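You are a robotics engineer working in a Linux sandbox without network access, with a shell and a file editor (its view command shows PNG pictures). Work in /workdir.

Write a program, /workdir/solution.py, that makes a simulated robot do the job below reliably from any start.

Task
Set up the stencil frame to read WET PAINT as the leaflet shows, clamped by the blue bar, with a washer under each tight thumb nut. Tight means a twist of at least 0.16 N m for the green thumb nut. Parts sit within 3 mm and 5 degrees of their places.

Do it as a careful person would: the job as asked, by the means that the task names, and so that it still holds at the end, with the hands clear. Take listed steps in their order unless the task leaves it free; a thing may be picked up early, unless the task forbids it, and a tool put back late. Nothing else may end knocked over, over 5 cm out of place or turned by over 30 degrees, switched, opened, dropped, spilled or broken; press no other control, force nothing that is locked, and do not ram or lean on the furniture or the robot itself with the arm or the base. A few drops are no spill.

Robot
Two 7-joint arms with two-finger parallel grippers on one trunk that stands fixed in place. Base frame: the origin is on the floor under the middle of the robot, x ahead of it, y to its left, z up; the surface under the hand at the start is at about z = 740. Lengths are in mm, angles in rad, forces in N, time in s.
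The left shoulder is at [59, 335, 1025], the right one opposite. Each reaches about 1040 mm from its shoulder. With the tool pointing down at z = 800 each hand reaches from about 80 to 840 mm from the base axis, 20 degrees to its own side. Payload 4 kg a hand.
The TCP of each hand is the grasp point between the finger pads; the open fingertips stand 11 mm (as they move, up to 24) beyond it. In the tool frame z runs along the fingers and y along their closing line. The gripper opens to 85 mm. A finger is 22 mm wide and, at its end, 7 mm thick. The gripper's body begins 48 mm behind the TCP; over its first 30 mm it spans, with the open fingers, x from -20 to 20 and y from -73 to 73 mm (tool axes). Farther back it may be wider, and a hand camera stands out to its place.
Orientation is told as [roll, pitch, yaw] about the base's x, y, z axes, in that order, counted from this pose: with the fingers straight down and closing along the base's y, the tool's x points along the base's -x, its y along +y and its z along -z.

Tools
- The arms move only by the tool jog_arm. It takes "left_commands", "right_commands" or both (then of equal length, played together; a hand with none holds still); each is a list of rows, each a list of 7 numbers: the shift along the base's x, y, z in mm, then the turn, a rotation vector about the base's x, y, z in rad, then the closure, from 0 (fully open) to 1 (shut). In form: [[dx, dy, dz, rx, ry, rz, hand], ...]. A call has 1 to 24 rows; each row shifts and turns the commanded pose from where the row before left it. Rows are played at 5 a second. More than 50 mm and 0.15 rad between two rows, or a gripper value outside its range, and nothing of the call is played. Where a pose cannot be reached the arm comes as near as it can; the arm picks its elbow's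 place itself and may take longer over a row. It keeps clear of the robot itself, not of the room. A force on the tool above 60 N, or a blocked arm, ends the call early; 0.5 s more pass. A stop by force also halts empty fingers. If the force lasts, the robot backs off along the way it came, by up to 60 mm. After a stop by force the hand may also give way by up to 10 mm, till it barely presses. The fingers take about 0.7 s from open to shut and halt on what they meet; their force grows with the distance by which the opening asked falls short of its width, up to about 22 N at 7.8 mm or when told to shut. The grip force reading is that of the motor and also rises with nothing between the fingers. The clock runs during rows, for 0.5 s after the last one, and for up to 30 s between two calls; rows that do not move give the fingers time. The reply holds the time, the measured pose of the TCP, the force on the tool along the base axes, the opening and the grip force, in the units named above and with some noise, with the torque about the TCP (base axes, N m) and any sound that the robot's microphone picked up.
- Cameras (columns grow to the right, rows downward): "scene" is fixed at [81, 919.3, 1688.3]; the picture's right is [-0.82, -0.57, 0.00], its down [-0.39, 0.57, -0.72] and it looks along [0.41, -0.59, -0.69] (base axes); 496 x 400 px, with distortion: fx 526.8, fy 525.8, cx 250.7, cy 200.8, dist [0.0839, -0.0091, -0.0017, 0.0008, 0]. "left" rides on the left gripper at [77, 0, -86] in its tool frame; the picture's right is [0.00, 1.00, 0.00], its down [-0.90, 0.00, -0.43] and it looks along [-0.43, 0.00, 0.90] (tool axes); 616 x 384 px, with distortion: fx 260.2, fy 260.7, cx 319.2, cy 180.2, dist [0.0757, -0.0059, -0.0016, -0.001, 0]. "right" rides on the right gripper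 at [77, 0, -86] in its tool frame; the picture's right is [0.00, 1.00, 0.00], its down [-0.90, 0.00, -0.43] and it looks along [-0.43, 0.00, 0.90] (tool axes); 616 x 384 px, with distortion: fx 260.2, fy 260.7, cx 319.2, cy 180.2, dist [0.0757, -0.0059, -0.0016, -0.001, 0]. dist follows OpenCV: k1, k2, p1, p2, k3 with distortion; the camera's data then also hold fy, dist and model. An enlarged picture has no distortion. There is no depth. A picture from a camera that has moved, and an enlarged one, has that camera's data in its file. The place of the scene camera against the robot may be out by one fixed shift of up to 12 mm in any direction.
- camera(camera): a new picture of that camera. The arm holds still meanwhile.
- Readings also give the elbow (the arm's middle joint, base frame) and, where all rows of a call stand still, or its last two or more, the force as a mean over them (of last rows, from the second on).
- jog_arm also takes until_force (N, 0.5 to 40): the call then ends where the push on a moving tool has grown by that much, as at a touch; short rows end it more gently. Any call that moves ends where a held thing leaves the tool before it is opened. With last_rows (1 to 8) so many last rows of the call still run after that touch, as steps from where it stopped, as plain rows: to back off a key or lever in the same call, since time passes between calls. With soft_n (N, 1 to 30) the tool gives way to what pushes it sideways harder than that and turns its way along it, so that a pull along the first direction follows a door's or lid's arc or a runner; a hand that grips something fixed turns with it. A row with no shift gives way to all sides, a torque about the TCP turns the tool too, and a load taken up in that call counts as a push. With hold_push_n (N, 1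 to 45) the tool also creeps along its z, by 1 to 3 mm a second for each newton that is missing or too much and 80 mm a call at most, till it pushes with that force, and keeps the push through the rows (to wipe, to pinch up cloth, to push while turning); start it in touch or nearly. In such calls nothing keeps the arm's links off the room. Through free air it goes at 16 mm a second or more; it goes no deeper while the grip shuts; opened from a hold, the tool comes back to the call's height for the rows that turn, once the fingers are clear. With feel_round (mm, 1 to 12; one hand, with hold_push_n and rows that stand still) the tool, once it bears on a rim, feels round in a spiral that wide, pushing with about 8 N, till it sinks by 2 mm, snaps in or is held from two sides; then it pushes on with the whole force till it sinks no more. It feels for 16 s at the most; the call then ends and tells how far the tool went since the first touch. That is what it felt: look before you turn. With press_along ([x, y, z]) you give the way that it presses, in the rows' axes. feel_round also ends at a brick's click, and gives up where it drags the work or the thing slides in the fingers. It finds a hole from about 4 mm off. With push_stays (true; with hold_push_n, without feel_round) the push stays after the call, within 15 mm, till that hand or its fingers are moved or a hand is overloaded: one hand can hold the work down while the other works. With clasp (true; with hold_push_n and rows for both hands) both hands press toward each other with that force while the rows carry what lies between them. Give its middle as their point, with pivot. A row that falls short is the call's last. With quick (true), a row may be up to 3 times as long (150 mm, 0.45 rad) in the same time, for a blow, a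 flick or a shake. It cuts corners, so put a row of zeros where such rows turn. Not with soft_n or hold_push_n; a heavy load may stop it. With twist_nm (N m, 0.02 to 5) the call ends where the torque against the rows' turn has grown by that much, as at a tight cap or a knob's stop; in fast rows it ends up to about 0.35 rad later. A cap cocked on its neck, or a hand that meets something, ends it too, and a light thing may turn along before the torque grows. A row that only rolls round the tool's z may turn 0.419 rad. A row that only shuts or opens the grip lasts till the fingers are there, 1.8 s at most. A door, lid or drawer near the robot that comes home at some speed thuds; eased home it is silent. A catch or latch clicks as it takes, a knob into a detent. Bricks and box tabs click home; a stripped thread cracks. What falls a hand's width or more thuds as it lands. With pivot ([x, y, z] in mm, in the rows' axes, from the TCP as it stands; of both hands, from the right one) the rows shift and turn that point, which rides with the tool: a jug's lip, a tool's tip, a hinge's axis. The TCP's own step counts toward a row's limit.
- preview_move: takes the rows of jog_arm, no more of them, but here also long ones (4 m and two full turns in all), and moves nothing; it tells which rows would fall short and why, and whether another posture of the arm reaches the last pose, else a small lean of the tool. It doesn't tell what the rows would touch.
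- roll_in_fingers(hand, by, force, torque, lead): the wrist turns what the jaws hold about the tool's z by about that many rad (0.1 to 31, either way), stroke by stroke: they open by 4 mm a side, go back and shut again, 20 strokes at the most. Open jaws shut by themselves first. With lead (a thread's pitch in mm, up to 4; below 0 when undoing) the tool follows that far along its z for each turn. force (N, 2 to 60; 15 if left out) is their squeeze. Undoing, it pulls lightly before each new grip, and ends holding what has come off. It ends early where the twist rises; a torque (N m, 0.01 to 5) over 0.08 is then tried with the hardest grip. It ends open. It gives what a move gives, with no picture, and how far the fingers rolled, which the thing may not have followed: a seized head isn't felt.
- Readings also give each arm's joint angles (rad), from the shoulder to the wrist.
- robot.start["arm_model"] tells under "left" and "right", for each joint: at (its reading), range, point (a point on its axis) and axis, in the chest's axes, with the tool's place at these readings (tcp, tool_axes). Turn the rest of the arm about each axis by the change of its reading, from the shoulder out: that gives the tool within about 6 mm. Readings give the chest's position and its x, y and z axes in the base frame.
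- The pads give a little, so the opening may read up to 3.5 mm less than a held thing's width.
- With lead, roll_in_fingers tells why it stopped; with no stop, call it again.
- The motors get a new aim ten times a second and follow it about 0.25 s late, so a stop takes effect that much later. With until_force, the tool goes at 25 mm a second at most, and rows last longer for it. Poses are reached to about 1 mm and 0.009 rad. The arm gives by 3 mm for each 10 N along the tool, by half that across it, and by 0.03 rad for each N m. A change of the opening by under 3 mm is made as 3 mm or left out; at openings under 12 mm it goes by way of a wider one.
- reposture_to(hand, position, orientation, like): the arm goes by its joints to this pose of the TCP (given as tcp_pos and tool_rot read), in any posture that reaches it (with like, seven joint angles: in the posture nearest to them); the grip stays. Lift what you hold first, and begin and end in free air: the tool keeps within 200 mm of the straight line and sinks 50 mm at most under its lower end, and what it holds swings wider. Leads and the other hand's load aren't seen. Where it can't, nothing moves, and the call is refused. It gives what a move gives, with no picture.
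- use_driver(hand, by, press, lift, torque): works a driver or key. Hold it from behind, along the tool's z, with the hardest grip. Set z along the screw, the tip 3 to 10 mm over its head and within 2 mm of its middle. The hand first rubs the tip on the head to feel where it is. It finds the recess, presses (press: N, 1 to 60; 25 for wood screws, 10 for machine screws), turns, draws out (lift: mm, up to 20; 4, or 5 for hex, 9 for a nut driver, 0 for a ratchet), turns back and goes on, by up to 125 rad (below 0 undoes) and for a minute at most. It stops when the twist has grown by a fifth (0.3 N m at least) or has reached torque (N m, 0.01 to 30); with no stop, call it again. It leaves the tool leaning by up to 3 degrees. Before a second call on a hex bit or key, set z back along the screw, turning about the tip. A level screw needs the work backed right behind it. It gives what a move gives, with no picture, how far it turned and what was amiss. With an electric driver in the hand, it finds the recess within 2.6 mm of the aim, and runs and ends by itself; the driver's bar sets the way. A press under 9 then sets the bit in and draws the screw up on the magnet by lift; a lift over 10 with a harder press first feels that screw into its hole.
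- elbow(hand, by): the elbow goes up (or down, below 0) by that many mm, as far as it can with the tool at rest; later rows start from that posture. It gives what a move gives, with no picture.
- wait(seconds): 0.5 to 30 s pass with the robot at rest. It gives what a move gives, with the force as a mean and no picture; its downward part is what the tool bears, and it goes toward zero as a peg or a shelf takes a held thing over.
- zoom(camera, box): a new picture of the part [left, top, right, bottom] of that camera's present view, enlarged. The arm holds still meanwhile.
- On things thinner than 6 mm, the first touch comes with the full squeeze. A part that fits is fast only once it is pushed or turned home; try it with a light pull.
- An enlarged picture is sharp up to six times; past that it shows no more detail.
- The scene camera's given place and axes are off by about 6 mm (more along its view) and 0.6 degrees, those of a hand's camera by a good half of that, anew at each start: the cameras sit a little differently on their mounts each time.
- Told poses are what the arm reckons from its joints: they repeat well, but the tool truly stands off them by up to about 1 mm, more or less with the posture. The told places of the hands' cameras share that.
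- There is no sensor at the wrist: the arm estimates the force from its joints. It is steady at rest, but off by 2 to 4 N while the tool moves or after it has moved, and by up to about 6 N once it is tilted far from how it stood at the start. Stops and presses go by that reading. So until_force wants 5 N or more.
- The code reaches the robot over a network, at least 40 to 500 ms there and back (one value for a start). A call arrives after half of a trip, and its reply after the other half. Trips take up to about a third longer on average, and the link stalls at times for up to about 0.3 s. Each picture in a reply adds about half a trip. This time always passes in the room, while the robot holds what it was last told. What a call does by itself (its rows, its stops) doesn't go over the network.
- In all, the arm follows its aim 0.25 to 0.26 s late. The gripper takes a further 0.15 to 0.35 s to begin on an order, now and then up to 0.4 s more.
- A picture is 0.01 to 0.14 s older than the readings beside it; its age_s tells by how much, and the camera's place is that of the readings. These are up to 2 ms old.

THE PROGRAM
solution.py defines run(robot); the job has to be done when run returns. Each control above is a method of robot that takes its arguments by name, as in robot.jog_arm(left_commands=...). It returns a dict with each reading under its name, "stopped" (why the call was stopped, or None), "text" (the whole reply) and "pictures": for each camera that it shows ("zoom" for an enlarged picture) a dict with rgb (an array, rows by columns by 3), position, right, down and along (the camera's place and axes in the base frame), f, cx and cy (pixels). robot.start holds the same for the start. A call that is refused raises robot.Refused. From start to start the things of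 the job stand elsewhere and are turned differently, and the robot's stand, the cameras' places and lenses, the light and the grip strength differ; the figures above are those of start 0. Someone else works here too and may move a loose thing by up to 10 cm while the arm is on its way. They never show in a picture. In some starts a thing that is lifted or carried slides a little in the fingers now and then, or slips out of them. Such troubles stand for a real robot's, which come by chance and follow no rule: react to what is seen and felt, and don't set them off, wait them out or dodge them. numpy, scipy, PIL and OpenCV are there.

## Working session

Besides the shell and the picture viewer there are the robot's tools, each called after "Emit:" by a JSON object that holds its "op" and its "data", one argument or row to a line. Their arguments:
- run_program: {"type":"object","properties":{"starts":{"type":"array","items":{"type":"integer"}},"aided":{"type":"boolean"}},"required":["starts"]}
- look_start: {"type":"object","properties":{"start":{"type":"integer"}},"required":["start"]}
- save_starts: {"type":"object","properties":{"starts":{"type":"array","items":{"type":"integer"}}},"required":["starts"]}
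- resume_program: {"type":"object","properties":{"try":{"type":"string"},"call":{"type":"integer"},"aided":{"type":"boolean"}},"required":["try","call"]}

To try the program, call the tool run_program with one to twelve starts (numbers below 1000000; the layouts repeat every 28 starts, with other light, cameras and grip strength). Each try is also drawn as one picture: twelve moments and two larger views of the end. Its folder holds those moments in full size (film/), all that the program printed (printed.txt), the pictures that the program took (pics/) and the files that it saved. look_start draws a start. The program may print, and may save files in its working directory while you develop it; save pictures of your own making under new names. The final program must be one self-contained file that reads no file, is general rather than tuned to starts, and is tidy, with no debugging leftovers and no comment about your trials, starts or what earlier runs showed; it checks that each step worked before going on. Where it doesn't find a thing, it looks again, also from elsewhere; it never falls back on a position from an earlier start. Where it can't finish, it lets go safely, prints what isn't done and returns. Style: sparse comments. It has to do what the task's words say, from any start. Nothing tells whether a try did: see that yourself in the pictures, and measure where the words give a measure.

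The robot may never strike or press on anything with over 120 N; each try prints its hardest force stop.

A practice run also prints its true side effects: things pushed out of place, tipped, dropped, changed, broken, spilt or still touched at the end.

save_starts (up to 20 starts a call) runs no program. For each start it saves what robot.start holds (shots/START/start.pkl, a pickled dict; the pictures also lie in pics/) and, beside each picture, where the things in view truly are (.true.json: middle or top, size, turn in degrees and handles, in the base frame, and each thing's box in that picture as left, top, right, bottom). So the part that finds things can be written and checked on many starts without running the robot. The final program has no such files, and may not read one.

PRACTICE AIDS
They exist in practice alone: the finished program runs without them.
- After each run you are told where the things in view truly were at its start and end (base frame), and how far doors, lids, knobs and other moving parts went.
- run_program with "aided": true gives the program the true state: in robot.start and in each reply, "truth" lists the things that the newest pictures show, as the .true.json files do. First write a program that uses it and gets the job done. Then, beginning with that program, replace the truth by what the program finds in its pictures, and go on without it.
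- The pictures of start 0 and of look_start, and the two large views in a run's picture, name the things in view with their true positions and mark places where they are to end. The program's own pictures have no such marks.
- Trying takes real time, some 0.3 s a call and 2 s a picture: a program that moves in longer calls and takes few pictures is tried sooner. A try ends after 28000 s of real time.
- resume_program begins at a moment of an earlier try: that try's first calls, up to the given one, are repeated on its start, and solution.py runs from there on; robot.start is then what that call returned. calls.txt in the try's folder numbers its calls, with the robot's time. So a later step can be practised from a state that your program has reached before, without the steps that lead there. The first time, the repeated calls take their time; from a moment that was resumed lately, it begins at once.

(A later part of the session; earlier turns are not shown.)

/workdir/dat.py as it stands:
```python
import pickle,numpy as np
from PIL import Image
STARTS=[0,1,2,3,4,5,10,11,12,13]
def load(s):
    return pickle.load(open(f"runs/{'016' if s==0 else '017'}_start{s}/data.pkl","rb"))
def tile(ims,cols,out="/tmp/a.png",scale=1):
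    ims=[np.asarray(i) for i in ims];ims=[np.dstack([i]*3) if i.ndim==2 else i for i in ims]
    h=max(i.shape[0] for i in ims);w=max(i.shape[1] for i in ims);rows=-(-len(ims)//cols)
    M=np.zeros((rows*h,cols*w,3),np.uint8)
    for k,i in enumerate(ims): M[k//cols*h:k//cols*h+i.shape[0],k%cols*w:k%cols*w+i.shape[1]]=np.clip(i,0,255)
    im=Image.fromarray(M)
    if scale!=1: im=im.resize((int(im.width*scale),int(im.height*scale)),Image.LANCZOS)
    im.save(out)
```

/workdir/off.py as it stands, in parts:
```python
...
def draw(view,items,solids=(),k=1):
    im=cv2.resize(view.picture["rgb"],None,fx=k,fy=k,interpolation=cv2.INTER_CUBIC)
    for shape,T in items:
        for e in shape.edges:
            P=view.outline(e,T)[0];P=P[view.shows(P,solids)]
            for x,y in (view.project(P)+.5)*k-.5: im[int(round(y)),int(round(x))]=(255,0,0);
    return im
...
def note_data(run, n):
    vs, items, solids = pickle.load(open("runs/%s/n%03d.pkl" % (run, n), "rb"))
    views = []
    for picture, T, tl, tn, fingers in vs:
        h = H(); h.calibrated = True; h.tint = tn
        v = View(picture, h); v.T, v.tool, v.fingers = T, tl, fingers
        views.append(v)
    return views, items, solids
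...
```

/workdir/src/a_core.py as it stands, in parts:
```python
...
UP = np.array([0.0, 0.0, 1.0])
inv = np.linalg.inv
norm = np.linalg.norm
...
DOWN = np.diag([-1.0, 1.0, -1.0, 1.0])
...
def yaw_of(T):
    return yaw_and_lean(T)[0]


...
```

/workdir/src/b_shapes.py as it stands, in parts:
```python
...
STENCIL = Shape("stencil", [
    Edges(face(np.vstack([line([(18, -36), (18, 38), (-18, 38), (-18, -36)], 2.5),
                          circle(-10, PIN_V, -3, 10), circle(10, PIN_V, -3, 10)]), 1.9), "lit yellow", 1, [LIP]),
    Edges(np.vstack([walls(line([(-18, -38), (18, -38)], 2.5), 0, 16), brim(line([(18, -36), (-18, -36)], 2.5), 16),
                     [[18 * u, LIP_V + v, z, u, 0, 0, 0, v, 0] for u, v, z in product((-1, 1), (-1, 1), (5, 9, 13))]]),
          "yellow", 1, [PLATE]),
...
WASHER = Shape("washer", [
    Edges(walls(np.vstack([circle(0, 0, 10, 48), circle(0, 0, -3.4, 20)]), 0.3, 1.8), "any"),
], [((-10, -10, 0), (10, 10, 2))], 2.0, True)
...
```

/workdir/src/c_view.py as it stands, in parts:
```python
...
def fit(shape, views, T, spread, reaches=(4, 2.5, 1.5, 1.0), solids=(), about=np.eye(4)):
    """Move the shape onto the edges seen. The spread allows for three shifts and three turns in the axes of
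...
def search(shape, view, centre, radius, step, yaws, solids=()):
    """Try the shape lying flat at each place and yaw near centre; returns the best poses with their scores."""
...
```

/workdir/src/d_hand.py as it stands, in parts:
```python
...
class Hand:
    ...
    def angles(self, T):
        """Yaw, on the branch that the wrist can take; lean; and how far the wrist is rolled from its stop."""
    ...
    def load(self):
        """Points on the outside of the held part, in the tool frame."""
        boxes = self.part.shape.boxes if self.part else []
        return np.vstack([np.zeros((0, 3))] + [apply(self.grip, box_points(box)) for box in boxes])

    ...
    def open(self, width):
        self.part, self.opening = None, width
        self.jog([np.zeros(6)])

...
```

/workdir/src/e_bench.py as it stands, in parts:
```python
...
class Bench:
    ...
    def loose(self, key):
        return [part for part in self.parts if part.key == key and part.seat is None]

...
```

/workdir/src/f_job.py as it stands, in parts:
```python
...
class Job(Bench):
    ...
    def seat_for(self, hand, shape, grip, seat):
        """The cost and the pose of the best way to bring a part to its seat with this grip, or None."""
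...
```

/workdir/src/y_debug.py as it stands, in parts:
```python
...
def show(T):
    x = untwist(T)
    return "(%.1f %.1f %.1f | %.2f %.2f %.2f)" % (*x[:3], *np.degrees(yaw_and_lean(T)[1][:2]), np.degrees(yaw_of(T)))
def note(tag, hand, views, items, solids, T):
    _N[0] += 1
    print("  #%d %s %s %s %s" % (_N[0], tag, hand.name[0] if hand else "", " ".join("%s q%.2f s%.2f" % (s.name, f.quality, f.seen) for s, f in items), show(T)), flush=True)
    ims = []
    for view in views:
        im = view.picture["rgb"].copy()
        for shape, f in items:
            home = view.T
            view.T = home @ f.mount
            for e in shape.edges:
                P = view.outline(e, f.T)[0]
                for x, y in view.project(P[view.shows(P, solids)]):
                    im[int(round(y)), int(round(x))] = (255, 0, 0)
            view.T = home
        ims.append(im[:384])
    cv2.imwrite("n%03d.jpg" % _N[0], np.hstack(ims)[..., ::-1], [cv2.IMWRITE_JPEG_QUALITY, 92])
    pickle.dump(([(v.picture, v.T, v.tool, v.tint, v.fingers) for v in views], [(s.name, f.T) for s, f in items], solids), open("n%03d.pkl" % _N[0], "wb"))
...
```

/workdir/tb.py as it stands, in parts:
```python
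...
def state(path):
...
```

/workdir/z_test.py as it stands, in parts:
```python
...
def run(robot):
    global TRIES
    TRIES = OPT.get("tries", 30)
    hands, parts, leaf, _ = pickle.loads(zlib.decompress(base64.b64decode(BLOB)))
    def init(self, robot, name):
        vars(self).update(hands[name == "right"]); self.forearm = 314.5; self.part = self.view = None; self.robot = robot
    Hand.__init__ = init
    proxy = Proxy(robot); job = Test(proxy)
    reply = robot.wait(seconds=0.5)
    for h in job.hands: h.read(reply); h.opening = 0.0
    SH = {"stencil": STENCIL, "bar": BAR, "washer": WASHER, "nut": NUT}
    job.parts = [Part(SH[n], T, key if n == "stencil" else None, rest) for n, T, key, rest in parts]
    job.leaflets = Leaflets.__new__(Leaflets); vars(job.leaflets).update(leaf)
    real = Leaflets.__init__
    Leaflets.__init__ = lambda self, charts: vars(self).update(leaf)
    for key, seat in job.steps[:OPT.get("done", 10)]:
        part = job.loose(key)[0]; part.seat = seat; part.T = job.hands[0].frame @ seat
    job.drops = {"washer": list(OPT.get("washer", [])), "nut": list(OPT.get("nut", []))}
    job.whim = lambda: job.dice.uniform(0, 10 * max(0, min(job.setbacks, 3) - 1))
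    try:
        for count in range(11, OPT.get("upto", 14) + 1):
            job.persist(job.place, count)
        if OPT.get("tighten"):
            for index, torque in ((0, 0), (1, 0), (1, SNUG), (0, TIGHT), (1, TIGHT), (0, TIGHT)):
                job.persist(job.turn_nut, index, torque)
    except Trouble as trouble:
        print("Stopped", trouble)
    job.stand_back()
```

View /tmp/a.jpg

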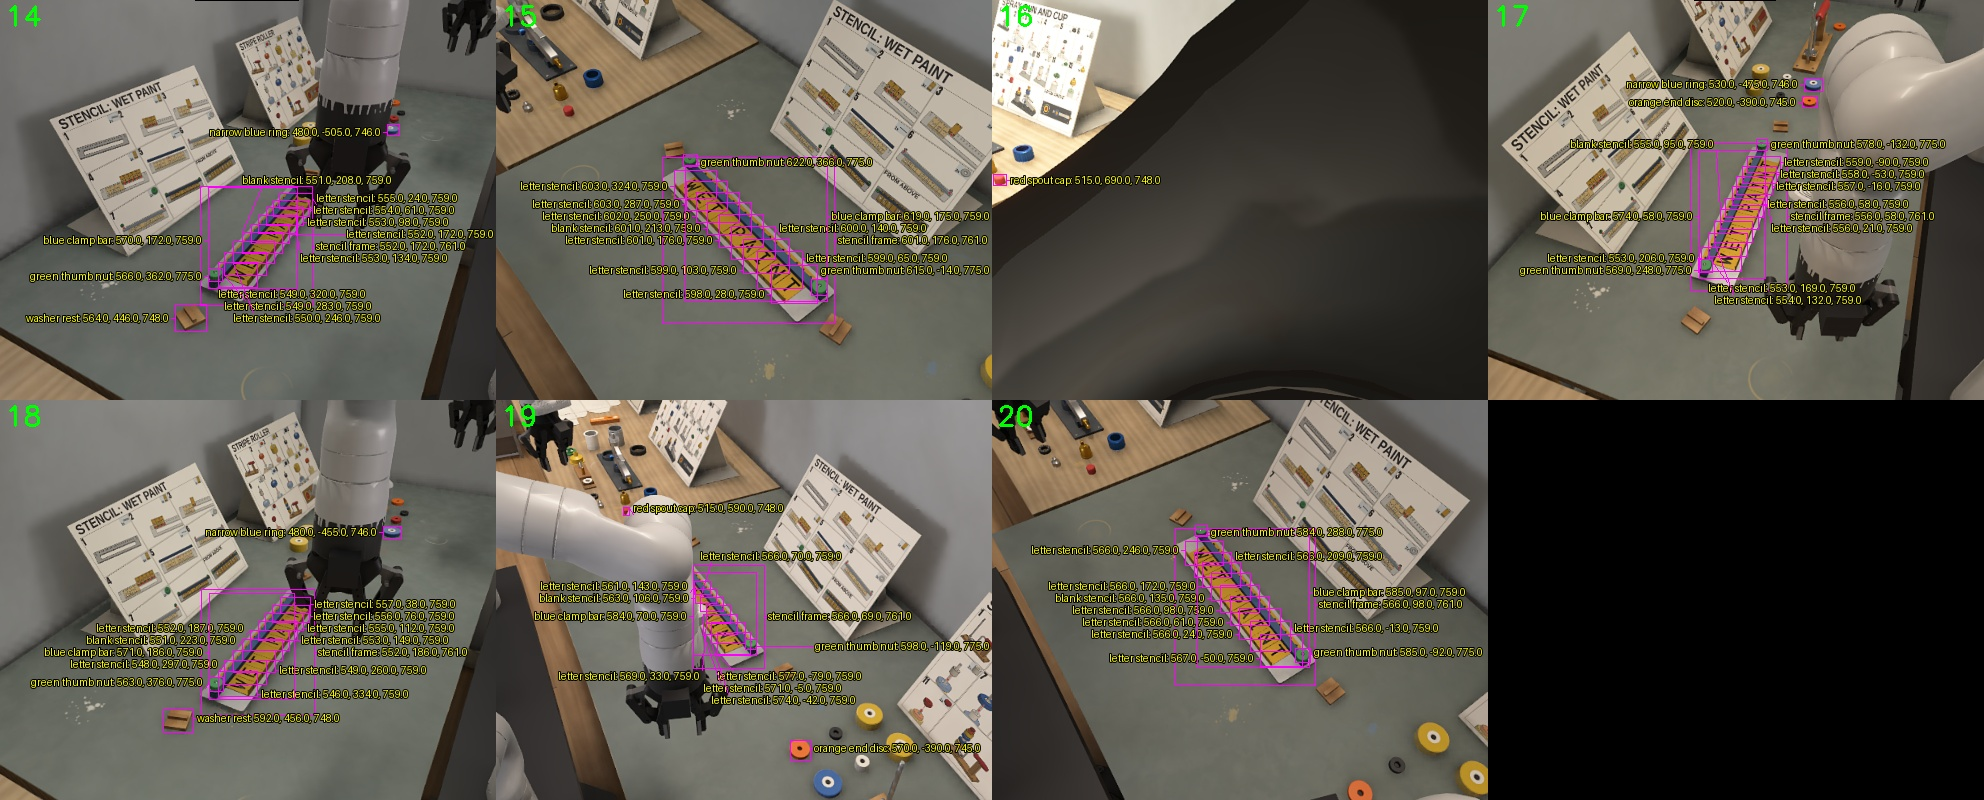

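```bash
cd /workdir && awk '/PLAN A/{f=1} f{print} /PLAN I/{if(f) exit}' runs/045_start15/printed.txt | cut -c1-170 | grep -v HELD; grep -B3 -A8 "nut isn't as" runs/045_start16/printed.txt | cut -c1-160; python - <<'E'
from tb import *
job=state("runs/045_start15/state.pkl")
part=job.loose("A")[0]; seat=job.steps[5][1]
plan=job.plan(part,seat); h=plan.hand
T=part.T@plan.grasp; opt=job.seat_for(h,part.shape,plan.grip,seat)
G=h.frame@opt[1]@inv(plan.grip)
print(plan.cost,h.name,show(T@DOWN),h.angles(T),show(G@DOWN),h.angles(G))
E
```

```text
PLAN A stencil (738.3 -57.0 739.0 | -1.44 -1.22 135.40) (45, 'right', '(1.8 -34.4 31.2 | -8.02 5.73 180.00)')
  #80 examine r stencil q0.97 s1.00 (734.1 -55.5 739.5 | 0.08 0.32 135.36)
  pick (0.1 -0.2 -1.5 | 0.31 -0.18 -0.08) 2.7
TROUBLE Trouble the right arm can't reach the pose
SET stencil (587.0 -108.2 772.8 | -5.73 0.05 -90.54) 0.2948307346995726
  #81 examine r stencil q1.00 s1.00 (550.8 -110.8 744.2 | 16.15 0.20 90.73)
  #82 examine r rest q0.23 s1.00 (567.2 -290.5 740.2 | 0.02 -0.06 81.69)
  #83 examine r rest q0.80 s1.00 (593.0 -77.4 740.2 | -0.41 -0.01 102.70)
PLAN A stencil (550.8 -110.8 744.2 | 16.15 0.20 90.73) (-1, 'right', '(0.0 -37.0 28.8 | 0.00 0.00 180.00)')
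  #84 confirm r stencil q0.97 s0.94 (551.6 -110.2 745.3 | 17.26 -0.22 90.81)
  pick (0.0 0.1 -0.1 | -0.06 -0.07 0.09) 2.0
  #85 frame r frame q1.00 s0.35 (-0.2 0.1 -0.6 | -0.21 0.16 -0.06)
  #86 grip r stencil q0.96 s0.65 (-0.1 -0.0 1.2 | 0.01 -0.75 -0.21)
  miss [[-1.91, -1.36, 20.6], [-1.91, -1.17, 20.48], [-1.28, -1.26, 20.19]]
  #87 frame r frame q1.00 s0.28 (0.4 0.5 -0.7 | -0.24 0.24 -0.06)
  #88 grip r stencil q0.98 s0.57 (0.2 -0.0 0.0 | 0.01 -0.03 -0.07)
  miss [[2.53, 0.07, -0.22], [2.53, 0.13, -0.21], [2.74, 0.1, -0.27]]
  #89 frame r frame q1.00 s0.28 (-0.3 -0.3 -0.7 | -0.24 0.28 0.03)
  #90 grip r stencil q0.98 s0.55 (-0.0 -0.0 0.0 | 0.01 -0.01 0.03)
  miss [[-0.27, -0.08, 0.48], [-0.27, -0.05, 0.5], [-0.14, -0.07, 0.48]]
  #91 frame r frame q1.00 s0.29 (0.5 0.1 -0.9 | -0.21 0.24 0.01)
  #92 seated r stencil q1.00 s0.36 (-0.1 0.0 -0.4 | -0.54 0.10 0.54)
  sits [[-0.36, -0.07, -0.67], [-0.36, 0.12, -0.71], [0.28, 0.03, -0.05]]
  #93 frame r frame q1.00 s0.31 (-0.4 -0.0 -0.5 | -0.13 0.25 0.00)
  #94 seated r stencil q1.00 s0.45 (-0.4 0.4 -0.8 | -1.23 0.05 0.65)
  sits [[-0.77, 0.27, -1.46], [-0.77, 0.5, -1.48], [0.0, 0.4, -0.01]]
PLAN I stencil (732.1 241.8 740.1 | -0.19 0.03 -86.19) (1, 'left', '(0.0 -37.0 28.8 | 0.00 0.00 180.00)')
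  #165 seated l nut q1.00 s0.67 (0.1 0.1 -0.1 | -0.43 0.30 0.00)
  sits [[0.14, -0.02, -0.14]]
PLAN nut (562.1 -124.5 740.4 | -0.14 -0.20 0.00) (5, 'right', '(0.0 0.0 27.8 | 0.00 0.00 60.00)')
TROUBLE Trouble the nut isn't as it was
  #166 examine r stencil q0.20 s1.00 (749.4 -286.0 739.6 | 0.27 0.44 -111.69)
  #167 examine r rest q0.96 s1.00 (630.4 -121.1 740.0 | 0.43 -0.18 -104.90)
  #168 examine r nut q1.00 s1.00 (510.5 -95.1 740.7 | -0.03 0.05 -0.00)
PLAN nut (510.5 -95.1 740.7 | -0.03 0.05 -0.00) (2, 'right', '(0.0 0.0 27.8 | 0.00 0.00 120.00)')
  #169 examine r nut q1.00 s1.00 (510.9 -95.8 741.3 | 0.07 -0.02 -0.00)
  pick (0.4 -0.3 -0.4 | -0.17 -0.06 -0.09) 25.7
  #170 frame r frame q1.00 s0.20 (-0.1 -0.4 0.0 | -0.05 0.02 -0.02)
  #171 grip r nut q1.00 s0.75 (-0.3 -0.4 1.2 | 0.01 0.53 0.00)Traceback (most recent call last):
  File "<stdin>", line 2, in <module>
  File "/workdir/tb.py", line 16, in state
    job.parts.append(Part(SH[name], T, key if name == "stencil" else None, rest))
                          ~~^^^^^^
KeyError: 'rest'
```

```bash
cd /workdir && sed -i 's/SH = {"stencil": STENCIL,/SH = {"rest": REST, "stencil": STENCIL,/' tb.py z_test.py && cat off.py | head -40; python - <<'E'
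from tb import *
job=state("runs/045_start15/state.pkl")
print([(p.name,show(p.T)) for p in job.parts if p.shape is not STENCIL])
part=job.loose("A")[0]; seat=job.steps[5][1]
plan=job.plan(part,seat); h=plan.hand
T=part.T@plan.grasp; opt=job.seat_for(h,part.shape,plan.grip,seat)
G=h.frame@opt[1]@inv(plan.grip)
print(plan.cost,h.name,show(T@DOWN),h.angles(T),show(G@DOWN),h.angles(G))
for p in sorted(glob.glob("runs/04[45]_*/state.pkl")):
    hands, parts, leaf, charts = pickle.load(open(p, "rb"))
    print(p, sorted(n if n!="stencil" else k for n,T,k,r in parts))
E
```

```text
from dat import *
import time
for f in ("a_core","b_shapes","c_view"): exec(open(f"src/{f}.py").read())
class H:
    def __init__(s): s.width=0;s.mount=np.eye(4);s.tint=np.ones(3);s.calibrated=False
def tint(p):
    m=np.median(p["rgb"][:200,100:520].reshape(-1,3),0);return m/m.mean()
def draw(view,items,solids=(),k=1):
    im=cv2.resize(view.picture["rgb"],None,fx=k,fy=k,interpolation=cv2.INTER_CUBIC)
    for shape,T in items:
        for e in shape.edges:
            P=view.outline(e,T)[0];P=P[view.shows(P,solids)]
            for x,y in (view.project(P)+.5)*k-.5: im[int(round(y)),int(round(x))]=(255,0,0);
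    return im
def truthT(t,z=BENCH): return pose((*t["centre"][:2],z),np.radians(t["yaw"]))
def show(T): return "(%.1f %.1f %.1f yaw %.2f tilt %.2f)"%(*T[:3,3],np.degrees(yaw_of(T)),np.degrees(tilt_of(T)))
import pickle
def note_data(run, n):
    vs, items, solids = pickle.load(open("runs/%s/n%03d.pkl" % (run, n), "rb"))
    views = []
    for picture, T, tl, tn, fingers in vs:
        h = H(); h.calibrated = True; h.tint = tn
        v = View(picture, h); v.T, v.tool, v.fingers = T, tl, fingers
        views.append(v)
    return views, items, solids
def arrows(view, shape, T, solids=(), k=6, box=None, reach=1.5):
    im = cv2.resize(view.picture["rgb"], None, fx=k, fy=k, interpolation=cv2.INTER_CUBIC)
    for e in shape.edges:
        rows, _ = view.trace(e, T, reach, solids)
        for r in rows:
            p = (view.project(apply(T, r[:3])) + .5) * k - .5; q = (r[3:5] + .5) * k - .5
            cv2.circle(im, tuple(int(round(v)) for v in p), 2, (255, 0, 0), -1)
            if r[8]: cv2.circle(im, tuple(int(round(v)) for v in q), 2, (0, 255, 255), -1)
    if box: im = im[box[1] * k:box[3] * k, box[0] * k:box[2] * k]
    return im
[('washer', '(631.6 438.5 755.9 | 0.09 -0.00 63.92)'), ('nut', '(498.7 432.0 740.5 | -0.06 0.04 0.00)'), ('bar', '(500.2 162.4 740.0 | 0.01 -0.02 97.75)'), ('rest', '(598.0 -79.0 740.2 | -0.21 -0.22 102.71)'), ('nut', '(622.5 -157.4 740.0 | 0.06 -0.09 0.00)')]
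43.62184465299587 right (760.5 -30.5 770.0 | 0.27 -10.93 -44.46) (np.float64(-0.7760318016160971), array([ 0.00466117, -0.19082042,  0.        ]), np.float64(1.2166612844511642)) (561.9 137.4 782.4 | 5.73 -0.08 89.20) (np.float64(-4.72631482068869), array([ 0.0999903 , -0.00139254,  0.        ]), np.float64(5.447025322204544))
runs/044_start11/state.pkl [' ', 'A', 'E', 'I', 'N', 'P', 'T', 'T', 'W', 'bar', 'nut', 'nut', 'washer', 'washer']
runs/044_start12/state.pkl [' ', 'A', 'E', 'I', 'N', 'P', 'T', 'T', 'W', 'bar', 'nut', 'nut', 'washer', 'washer']
runs/044_start13/state.pkl [' ', 'A', 'E', 'I', 'N', 'P', 'T', 'T', 'W', 'bar', 'nut', 'nut', 'washer', 'washer']
runs/044_start8/state.pkl [' ', 'A', 'E', 'I', 'N', 'P', 'T', 'T', 'W', 'bar', 'nut', 'nut', 'washer', 'washer']
runs/045_start14/state.pkl [' ', 'A', 'E', 'I', 'N', 'P', 'T', 'T', 'W', 'bar', 'nut', 'nut', 'washer', 'washer']
runs/045_start15/state.pkl [' ', 'A', 'E', 'I', 'N', 'P', 'T', 'T', 'W', 'bar', 'nut', 'nut', 'rest', 'washer']
runs/045_start16/state.pkl [' ', 'A', 'E', 'I', 'N', 'P', 'T', 'T', 'W', 'bar', 'nut', 'nut', 'washer', 'washer']
runs/045_start17/state.pkl [' ', 'A', 'E', 'I', 'N', 'P', 'T', 'T', 'W', 'bar', 'nut', 'nut', 'washer', 'washer']
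runs/045_start18/state.pkl [' ', 'A', 'E', 'I', 'N', 'P', 'T', 'T', 'W', 'bar', 'nut', 'nut', 'washer', 'washer']
runs/045_start19/state.pkl [' ', 'A', 'E', 'I', 'N', 'P', 'T', 'T', 'W', 'bar', 'nut', 'nut', 'washer', 'washer']
runs/045_start20/state.pkl [' ', 'A', 'E', 'I', 'N', 'P', 'T', 'T', 'W', 'bar', 'nut', 'nut', 'washer', 'washer']
```

```bash
cd /workdir && cat > t10.py <<'E'
from off import *
import glob,re
ims=[]
for d in sorted(glob.glob("runs/04[0345]_*"))+["runs/039_start9"]:
    out=[]
    for l in open(d+"/printed.txt"):
        m=re.search(r"#(\d+) examine (.) rest q([\d.]+) s([\d.]+)",l)
        if m and float(m[3])>0.6 and float(m[4])>0.45:
            views,items,solids=note_data(d[5:],int(m[1])); view=views[0]; R=items[0][1]
            q=[]
            for sc,T in search(WASHER, view, R[:3, 3] + 16 * UP, 9, 0.5, [yaw_of(R)])[:1]:
                w=fit(WASHER, [view], T, [2, 2, 0.4, 0.004, 0.004, 0.001], (1.5, 1, 0.7)); q=(round(float(sc),2),round(float(w.quality),2))
                if 0.45<w.quality<0.9: 
                    im=draw(view,[(WASHER,w.T)]); cv2.putText(im,"%s %s %s"%(d[5:],m[1],q),(5,25),0,0.8,(255,255,0),2); ims.append(cv2.resize(im,(462,288)))
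            out.append((int(m[1]),round(norm(view.T[:3,3]-R[:3,3])),q))
    print(d,out)
while len(ims)%4: ims.append(ims[0]*0)
cv2.imwrite("/tmp/a.jpg",np.vstack([np.hstack(ims[i:i+4]) for i in range(0,len(ims),4)])[...,::-1])
E
python t10.py
```

```text
runs/040_start9 [(1, 177, (1.0, 1.0)), (12, 188, (1.0, 1.0)), (22, 312, (0.4, 0.4)), (26, 312, (0.43, 0.31))]
runs/043_start9 []
runs/044_start11 [(11, 431, (0.99, 1.0)), (15, 508, (0.99, 0.93)), (147, 186, (1.0, 1.0)), (156, 180, (1.0, 1.0))]
runs/044_start12 [(10, 379, (0.99, 1.0)), (15, 536, (0.96, 0.9)), (163, 185, (1.0, 1.0)), (172, 177, (1.0, 1.0))]
runs/044_start13 [(9, 368, (1.0, 0.99)), (15, 602, (0.9, 0.85)), (150, 186, (1.0, 1.0)), (161, 184, (1.0, 1.0))]
runs/044_start8 [(11, 389, (0.99, 1.0)), (20, 433, (1.0, 0.94)), (148, 182, (1.0, 1.0)), (157, 184, (1.0, 1.0))]
runs/045_start14 [(9, 380, (0.99, 0.99)), (15, 526, (0.93, 0.89)), (145, 183, (1.0, 1.0)), (154, 184, (1.0, 1.0))]
runs/045_start15 [(10, 400, (1.0, 0.99)), (16, 515, (0.29, 0.62)), (83, 277, (1.0, 0.93)), (144, 182, (1.0, 1.0)), (155, 174, (1.0, 1.0))]
runs/045_start16 [(10, 406, (0.99, 0.97)), (17, 453, (0.98, 0.97)), (137, 191, (1.0, 1.0)), (148, 184, (1.0, 1.0)), (167, 308, (0.39, 0.35))]
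runs/045_start17 [(9, 361, (1.0, 1.0)), (15, 587, (0.91, 0.93)), (141, 182, (1.0, 1.0)), (152, 187, (0.99, 1.0))]
runs/045_start18 [(10, 383, (0.99, 1.0)), (14, 525, (0.58, 0.89)), (143, 176, (0.99, 1.0)), (154, 183, (1.0, 1.0))]
runs/045_start19 [(9, 389, (1.0, 1.0)), (14, 600, (0.94, 0.85)), (140, 185, (0.99, 1.0)), (149, 179, (1.0, 1.0))]
runs/045_start20 [(10, 372, (1.0, 0.94)), (16, 563, (0.98, 0.87)), (143, 188, (1.0, 1.0)), (154, 189, (1.0, 1.0))]
runs/039_start9 [(1, 177, (1.0, 1.0)), (2, 298, (0.41, 0.35)), (15, 188, (1.0, 1.0)), (16, 317, (0.44, 0.43)), (31, 403, (0.2, 0.81)), (37, 330, (0.41, 0.35))]
```

View /tmp/a.jpg

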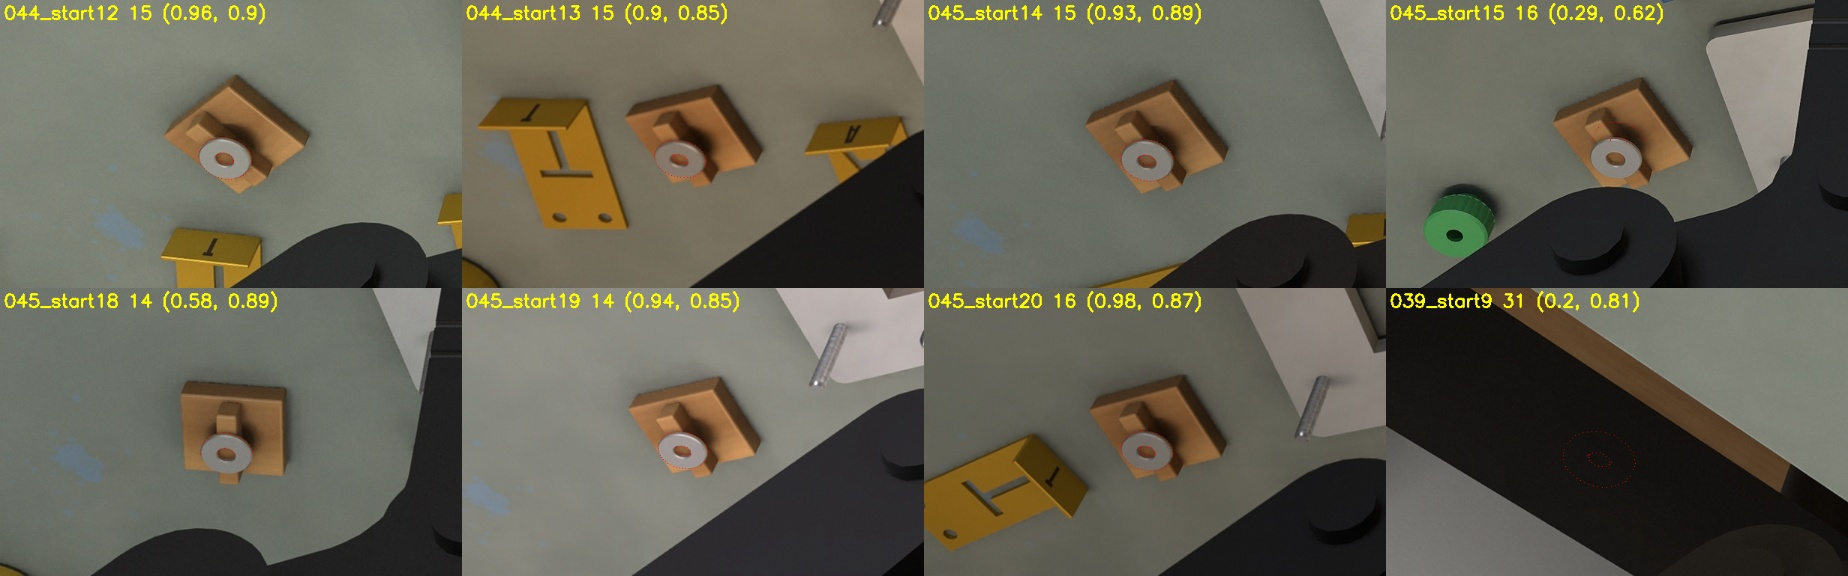

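```bash
cd /workdir && wc -l src/* && cat src/a_core.py src/b_shapes.py
```

```text
  108 src/a_core.py
  155 src/b_shapes.py
  279 src/c_view.py
  160 src/d_hand.py
  326 src/e_bench.py
  582 src/f_job.py
   45 src/y_debug.py
 1655 total
"""Set up the stencil frame to read WET PAINT, clamp it, and tighten both thumb nuts."""
from collections import namedtuple
from contextlib import suppress
from functools import lru_cache
from itertools import product

import cv2
import numpy as np
from scipy.ndimage import grey_opening, maximum_filter
from scipy.spatial.transform import Rotation

PI = np.pi
UP = np.array([0.0, 0.0, 1.0])
inv = np.linalg.inv
norm = np.linalg.norm


class Trouble(Exception):
    """A step did not work; the caller looks again and retries."""


class FrameLost(Trouble):
    """The frame doesn't show where it is expected."""


# ---------------------------------------------------------------- poses

def pose(place=(0, 0, 0), yaw=0.0, lean=(0, 0, 0)):
    T = np.eye(4)
    T[:3, :3] = (Rotation.from_rotvec(np.array(lean, float)) * Rotation.from_euler("z", yaw)).as_matrix()
    T[:3, 3] = place
    return T


DOWN = np.diag([-1.0, 1.0, -1.0, 1.0])
CAMERA = pose((77, 0, -86), PI / 2, (0, -np.radians(25.5), 0))


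def tool(place, yaw=0.0, lean=(0, 0, 0)):
    return pose(place, yaw, lean) @ DOWN


def apply(T, points):
    return np.asarray(points, float) @ T[:3, :3].T + T[:3, 3]


def shifted(T, by):
    return pose(by) @ T


def raised(T, by):
    return shifted(T, (0, 0, by))


def twist(x):
    return pose(x[:3], 0.0, x[3:6])


def untwist(T):
    return np.r_[T[:3, 3], Rotation.from_matrix(T[:3, :3]).as_rotvec()]


def tilt_of(T):
    return np.arccos(np.clip(T[2, 2], -1, 1))


def lean_of(tool_pose):
    return tilt_of(tool_pose @ DOWN)


def yaw_and_lean(T):
    axis = np.cross(UP, T[:3, 2])
    lean = axis / max(norm(axis), 1e-9) * tilt_of(T)
    level = Rotation.from_rotvec(-lean).as_matrix() @ T[:3, :3]
    return np.arctan2(level[1, 0], level[0, 0]), lean


def yaw_of(T):
    return yaw_and_lean(T)[0]


def bearing(vector):
    return np.arctan2(vector[1], vector[0])


def apart(A, B):
    return norm(A[:2, 3] - B[:2, 3])


def offset(A, B):
    """How far two poses differ, a turn counted at a lever of 100."""
    return norm(untwist(inv(A) @ B) * [1, 1, 1, 100, 100, 100])


def grid(*axes):
    return np.stack(np.meshgrid(*axes, indexing="ij"), -1).reshape(-1, len(axes)).astype(float)


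def unit(vectors):
    return vectors / np.maximum(norm(vectors, axis=-1, keepdims=True), 1e-9)


def box_gap(points, T, box):
    """How far each point lies outside the box; below zero inside it."""
    local = apply(inv(T), points)
    out = np.maximum(np.array(box[0]) - local, local - np.array(box[1]))
    return norm(np.maximum(out, 0), axis=-1) + np.minimum(out.max(-1), 0)


# ---------------------------------------------------------------- shapes of the parts

BENCH = 740.0
FRAME_TOP, PIN_TOP, STUD_TOP = 11.0, 19.0, 43.0
PITCH, PIN_V, STUD_U, STUD_V, LIP_V = 37.0, 31.0, 190.0, 18.0, -37.0
TEXT = "WET PAINT"
STROKES = {
    "W": [[(-10.3, 4), (-5.2, -22), (0, -1.5), (5.2, -22), (10.3, 4)]],
    "E": [[(-7.4, 4), (-7.4, -22)], [(-1.5, 4), (7.6, 4)], [(-1.5, -9), (4.6, -9)], [(-1.5, -22), (7.6, -22)]],
    "T": [[(-9, 4), (9, 4)], [(0, 4), (0, -22)]],
    "P": [[(-6.5, 4), (-6.5, -22)], [(0, 4.2), (5, 3.2), (8.5, -1), (8.5, -5), (5, -9.5), (0, -10.6)]],
    "A": [[(-9.5, -22), (0, 4)], [(4, -4), (9.8, -22)], [(0, -14.2), (7, -14.2)]],
    "I": [[(-4.6, 4), (4.6, 4)], [(0, 4), (0, -22)], [(-4.6, -22), (4.6, -22)]],
    "N": [[(-7.7, -22), (-7.7, 4), (7.9, -22), (7.9, 4)]],
    " ": [],
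}

# An edge row holds a point and the normals of the two faces that meet there.
Edges = namedtuple("Edges", "rows colour sign behind lie", defaults=(1, (), np.eye(4)))
Shape = namedtuple("Shape", "name edges boxes level round", defaults=(False,))


def line(corners, pitch, gap=1.5):
    """Points and outward normals along a line that has the material on its left."""
    rows = []
    for a, b in zip(np.array(corners[:-1], float), np.array(corners[1:], float)):
        length, way = norm(b - a), unit(b - a)
        steps = np.linspace(gap, length - gap, max(2, round(length / pitch)))
        rows += [[*(a + s * way), way[1], -way[0]] for s in steps]
    return np.array(rows)


def oblong(u0, v0, u1, v1, pitch, gap=1.5):
    return line([(u0, v0), (u1, v0), (u1, v1), (u0, v1), (u0, v0)], pitch, gap)


def circle(u, v, radius, count):
    """A negative radius makes a hole."""
    angles = (np.arange(count) + 0.5) * 2 * PI / count
    normals = np.c_[np.cos(angles), np.sin(angles)]
    return np.c_[(u, v) + radius * normals, normals]


def brim(rim, z, facing=1):
    one = np.ones((len(rim), 1))
    return np.hstack([rim[:, :2], z * one, facing * one * UP, rim[:, 2:], 0 * one])


def walls(rim, low, high):
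    return np.vstack([brim(rim, low, -1), brim(rim, high)])


def face(rim, z, facing=1):
    """The outline of a face, all of which counts when the face shows."""
    rows = brim(rim, z, facing)
    rows[:, 6:] = 0.01 * rows[:, 6:] - facing * UP
    return rows


def post(u, v, radius, heights):
    rim = circle(u, v, radius, 16)
    before, after = (np.c_[unit(rim[:, 2:] + np.roll(rim[:, 2:], k, 0)), np.zeros(16)] for k in (1, -1))
    return np.vstack([np.c_[rim[:, :2], np.full(16, z), before, after] for z in heights])


def frame_shape(free_slots=range(9), with_pins=True):
    window = oblong(-166, -28, 166, 10, 6, 3) * (1, 1, -1, -1)
    window = window[np.isin(np.round(window[:, 0] / PITCH) + 4, free_slots)]
    ends = np.vstack([line([(206, -46), (206, 46)], 3, 9), line([(-206, 46), (-206, -46)], 3, 9)])
    edges = [Edges(face(np.vstack([oblong(-206, -46, 206, 46, 6, 9), ends, window]), FRAME_TOP), "light")]
    pins = [(PITCH * (slot - 4) + side, PIN_V, 2.5) for slot in free_slots for side in (-10, 10)]
    if pins and with_pins:
        rows = [np.vstack([brim(circle(*pin, 16), FRAME_TOP, -1), post(*pin, FRAME_TOP + np.r_[1:4])]) for pin in pins]
        edges.append(Edges(np.vstack(rows), "light", -1))
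    studs = [((u - 3, STUD_V - 3, 0), (u + 3, STUD_V + 3, STUD_TOP)) for u in (-STUD_U, STUD_U)]
    row_of_pins = ((-161, PIN_V - 2.5, 0), (161, PIN_V + 2.5, PIN_TOP))
    return Shape("frame", edges, [((-206, -46, 0), (206, 46, FRAME_TOP)), row_of_pins, *studs], FRAME_TOP)


FRAME = frame_shape()
PLATE, LIP = ((-18, -36, 0), (18, 38, 2)), ((-18, -38, 0), (18, -36, 16))
STENCIL = Shape("stencil", [
    Edges(face(np.vstack([line([(18, -36), (18, 38), (-18, 38), (-18, -36)], 2.5),
                          circle(-10, PIN_V, -3, 10), circle(10, PIN_V, -3, 10)]), 1.9), "lit yellow", 1, [LIP]),
    Edges(np.vstack([walls(line([(-18, -38), (18, -38)], 2.5), 0, 16), brim(line([(18, -36), (-18, -36)], 2.5), 16),
                     [[18 * u, LIP_V + v, z, u, 0, 0, 0, v, 0] for u, v, z in product((-1, 1), (-1, 1), (5, 9, 13))]]),
          "yellow", 1, [PLATE]),
], [PLATE, LIP], 2.0)

BAR = Shape("bar", [
    Edges(walls(np.vstack([line([(-202, -7.5), (202, -7.5)], 4), line([(202, -7.5), (202, 7.5)], 1.2),
                           line([(202, 7.5), (-202, 7.5)], 4), line([(-202, 7.5), (-202, -7.5)], 1.2)]), 0, 12),
          "blue"),
    Edges(face(np.vstack([circle(u, 0, -4.2, 16) for u in (-STUD_U, STUD_U)]), 12), "light"),
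], [((-202, -7.5, 0), (202, 7.5, 12))], 6.0)

WASHER = Shape("washer", [
    Edges(walls(np.vstack([circle(0, 0, 10, 48), circle(0, 0, -3.4, 20)]), 0.3, 1.8), "any"),
], [((-10, -10, 0), (10, 10, 2))], 2.0, True)

RIDGE, UNDER_WASHER = ((-4, -17, 0), (4, 17, 16)), ((-10, -10, 16), (10, 10, 18))
REST = Shape("rest", [
    Edges(walls(oblong(-20, -20, 20, 20, 2.5, 2), 0, 6), "wood", 1, [RIDGE, UNDER_WASHER]),
    Edges(face(oblong(-4, -17, 4, 17, 1.5), 16), "any", 1, [UNDER_WASHER]),
], [((-20, -20, 0), (20, 20, 6)), RIDGE], 6.0)

DISC, COLLAR = ((-13, -13, 6.4), (13, 13, 16)), ((-5, -5, 0), (5, 5, 6.4))
NUT = Shape("nut", [
    Edges(np.vstack([walls(circle(0, 0, 12.8, 40), 6.4, 15.4), post(0, 0, 13, (9, 13))]), "green", 1, [COLLAR]),
    Edges(np.vstack([brim(circle(0, 0, 7.4, 32), 0, -1), post(0, 0, 7.4, (2, 4))]), "green", 1, [DISC]),
    Edges(np.vstack([face(circle(0, 0, -3.1, 16), 16), face(circle(0, 0, -3.1, 16), 0, -1)]), "light"),
    Edges(face(circle(0, 0, 7.4, 24), 0, -1), "any"),
], [((-13, -13, 0), (13, 13, 16))], 16.0, True)


def tipped_nut(name, tilt, middle, top):
    lie = pose((0, 0, middle), lean=(0, tilt, 0)) @ pose((0, 0, -11))
    return Shape(name, [edges._replace(lie=lie) for edges in NUT.edges], [((-13, -13, 0), (13, 13, top))], middle, tilt == PI)


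NUTS = [NUT, tipped_nut("nut on its side", 0.84, 12.7, 25), tipped_nut("nut on its side", PI / 2, 13, 26),
        tipped_nut("nut on its top", PI, 5, 16)]

PALM = ((-20, -73, -80), (20, 73, -48))


def tip_reach(opening):
    return np.interp(opening, [0, 12, 26, 42, 85], [24.0, 24.4, 23.8, 22.2, 10.7])


def finger_boxes(opening):
    """Pad, finger and links of both sides, in the tool frame."""
    inner, tip = opening / 2, tip_reach(opening)
    sizes = [(11.2, 7.5, 38, 0), (8, 15.5, 60, 10), (13, 34, 80, 40), (15, 46, 100, 56), (20, 64, 125, 72)]
    return [((-x, min(side * inner, side * (inner + y)), tip - back), (x, max(side * inner, side * (inner + y)), tip - front))
            for side in (-1, 1) for x, y, back, front in sizes]


def box_points(box, pitch=25.0):
    return grid(*[np.linspace(a, b, int((b - a) / pitch) + 2) for a, b in zip(*box)])


def finger_points(opening):
    pad, finger, _, _, _, other_pad, other_finger, _, _, _ = finger_boxes(opening)
    return np.vstack([box_points(box, 7.0) for box in (pad, finger, other_pad, other_finger)])


def hand_points(opening):
    """The outside of fingers, links, camera and wrist, in the tool frame."""
    links = [(x, side * (y + opening / 4), z) for x, side, (y, z) in
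             product((-14, 14), (-1, 1), ((12, 24), (20, 10), (32, -18), (46, -42), (62, -62), (62, -100)))]
    wrist = [np.c_[circle(0, 0, 46, 12)[:, :2], np.full(12, z)] for z in range(-100, -360, -35)]
    return np.vstack([links, box_points(((50, -24, -120), (100, 24, -82))), *wrist])
```

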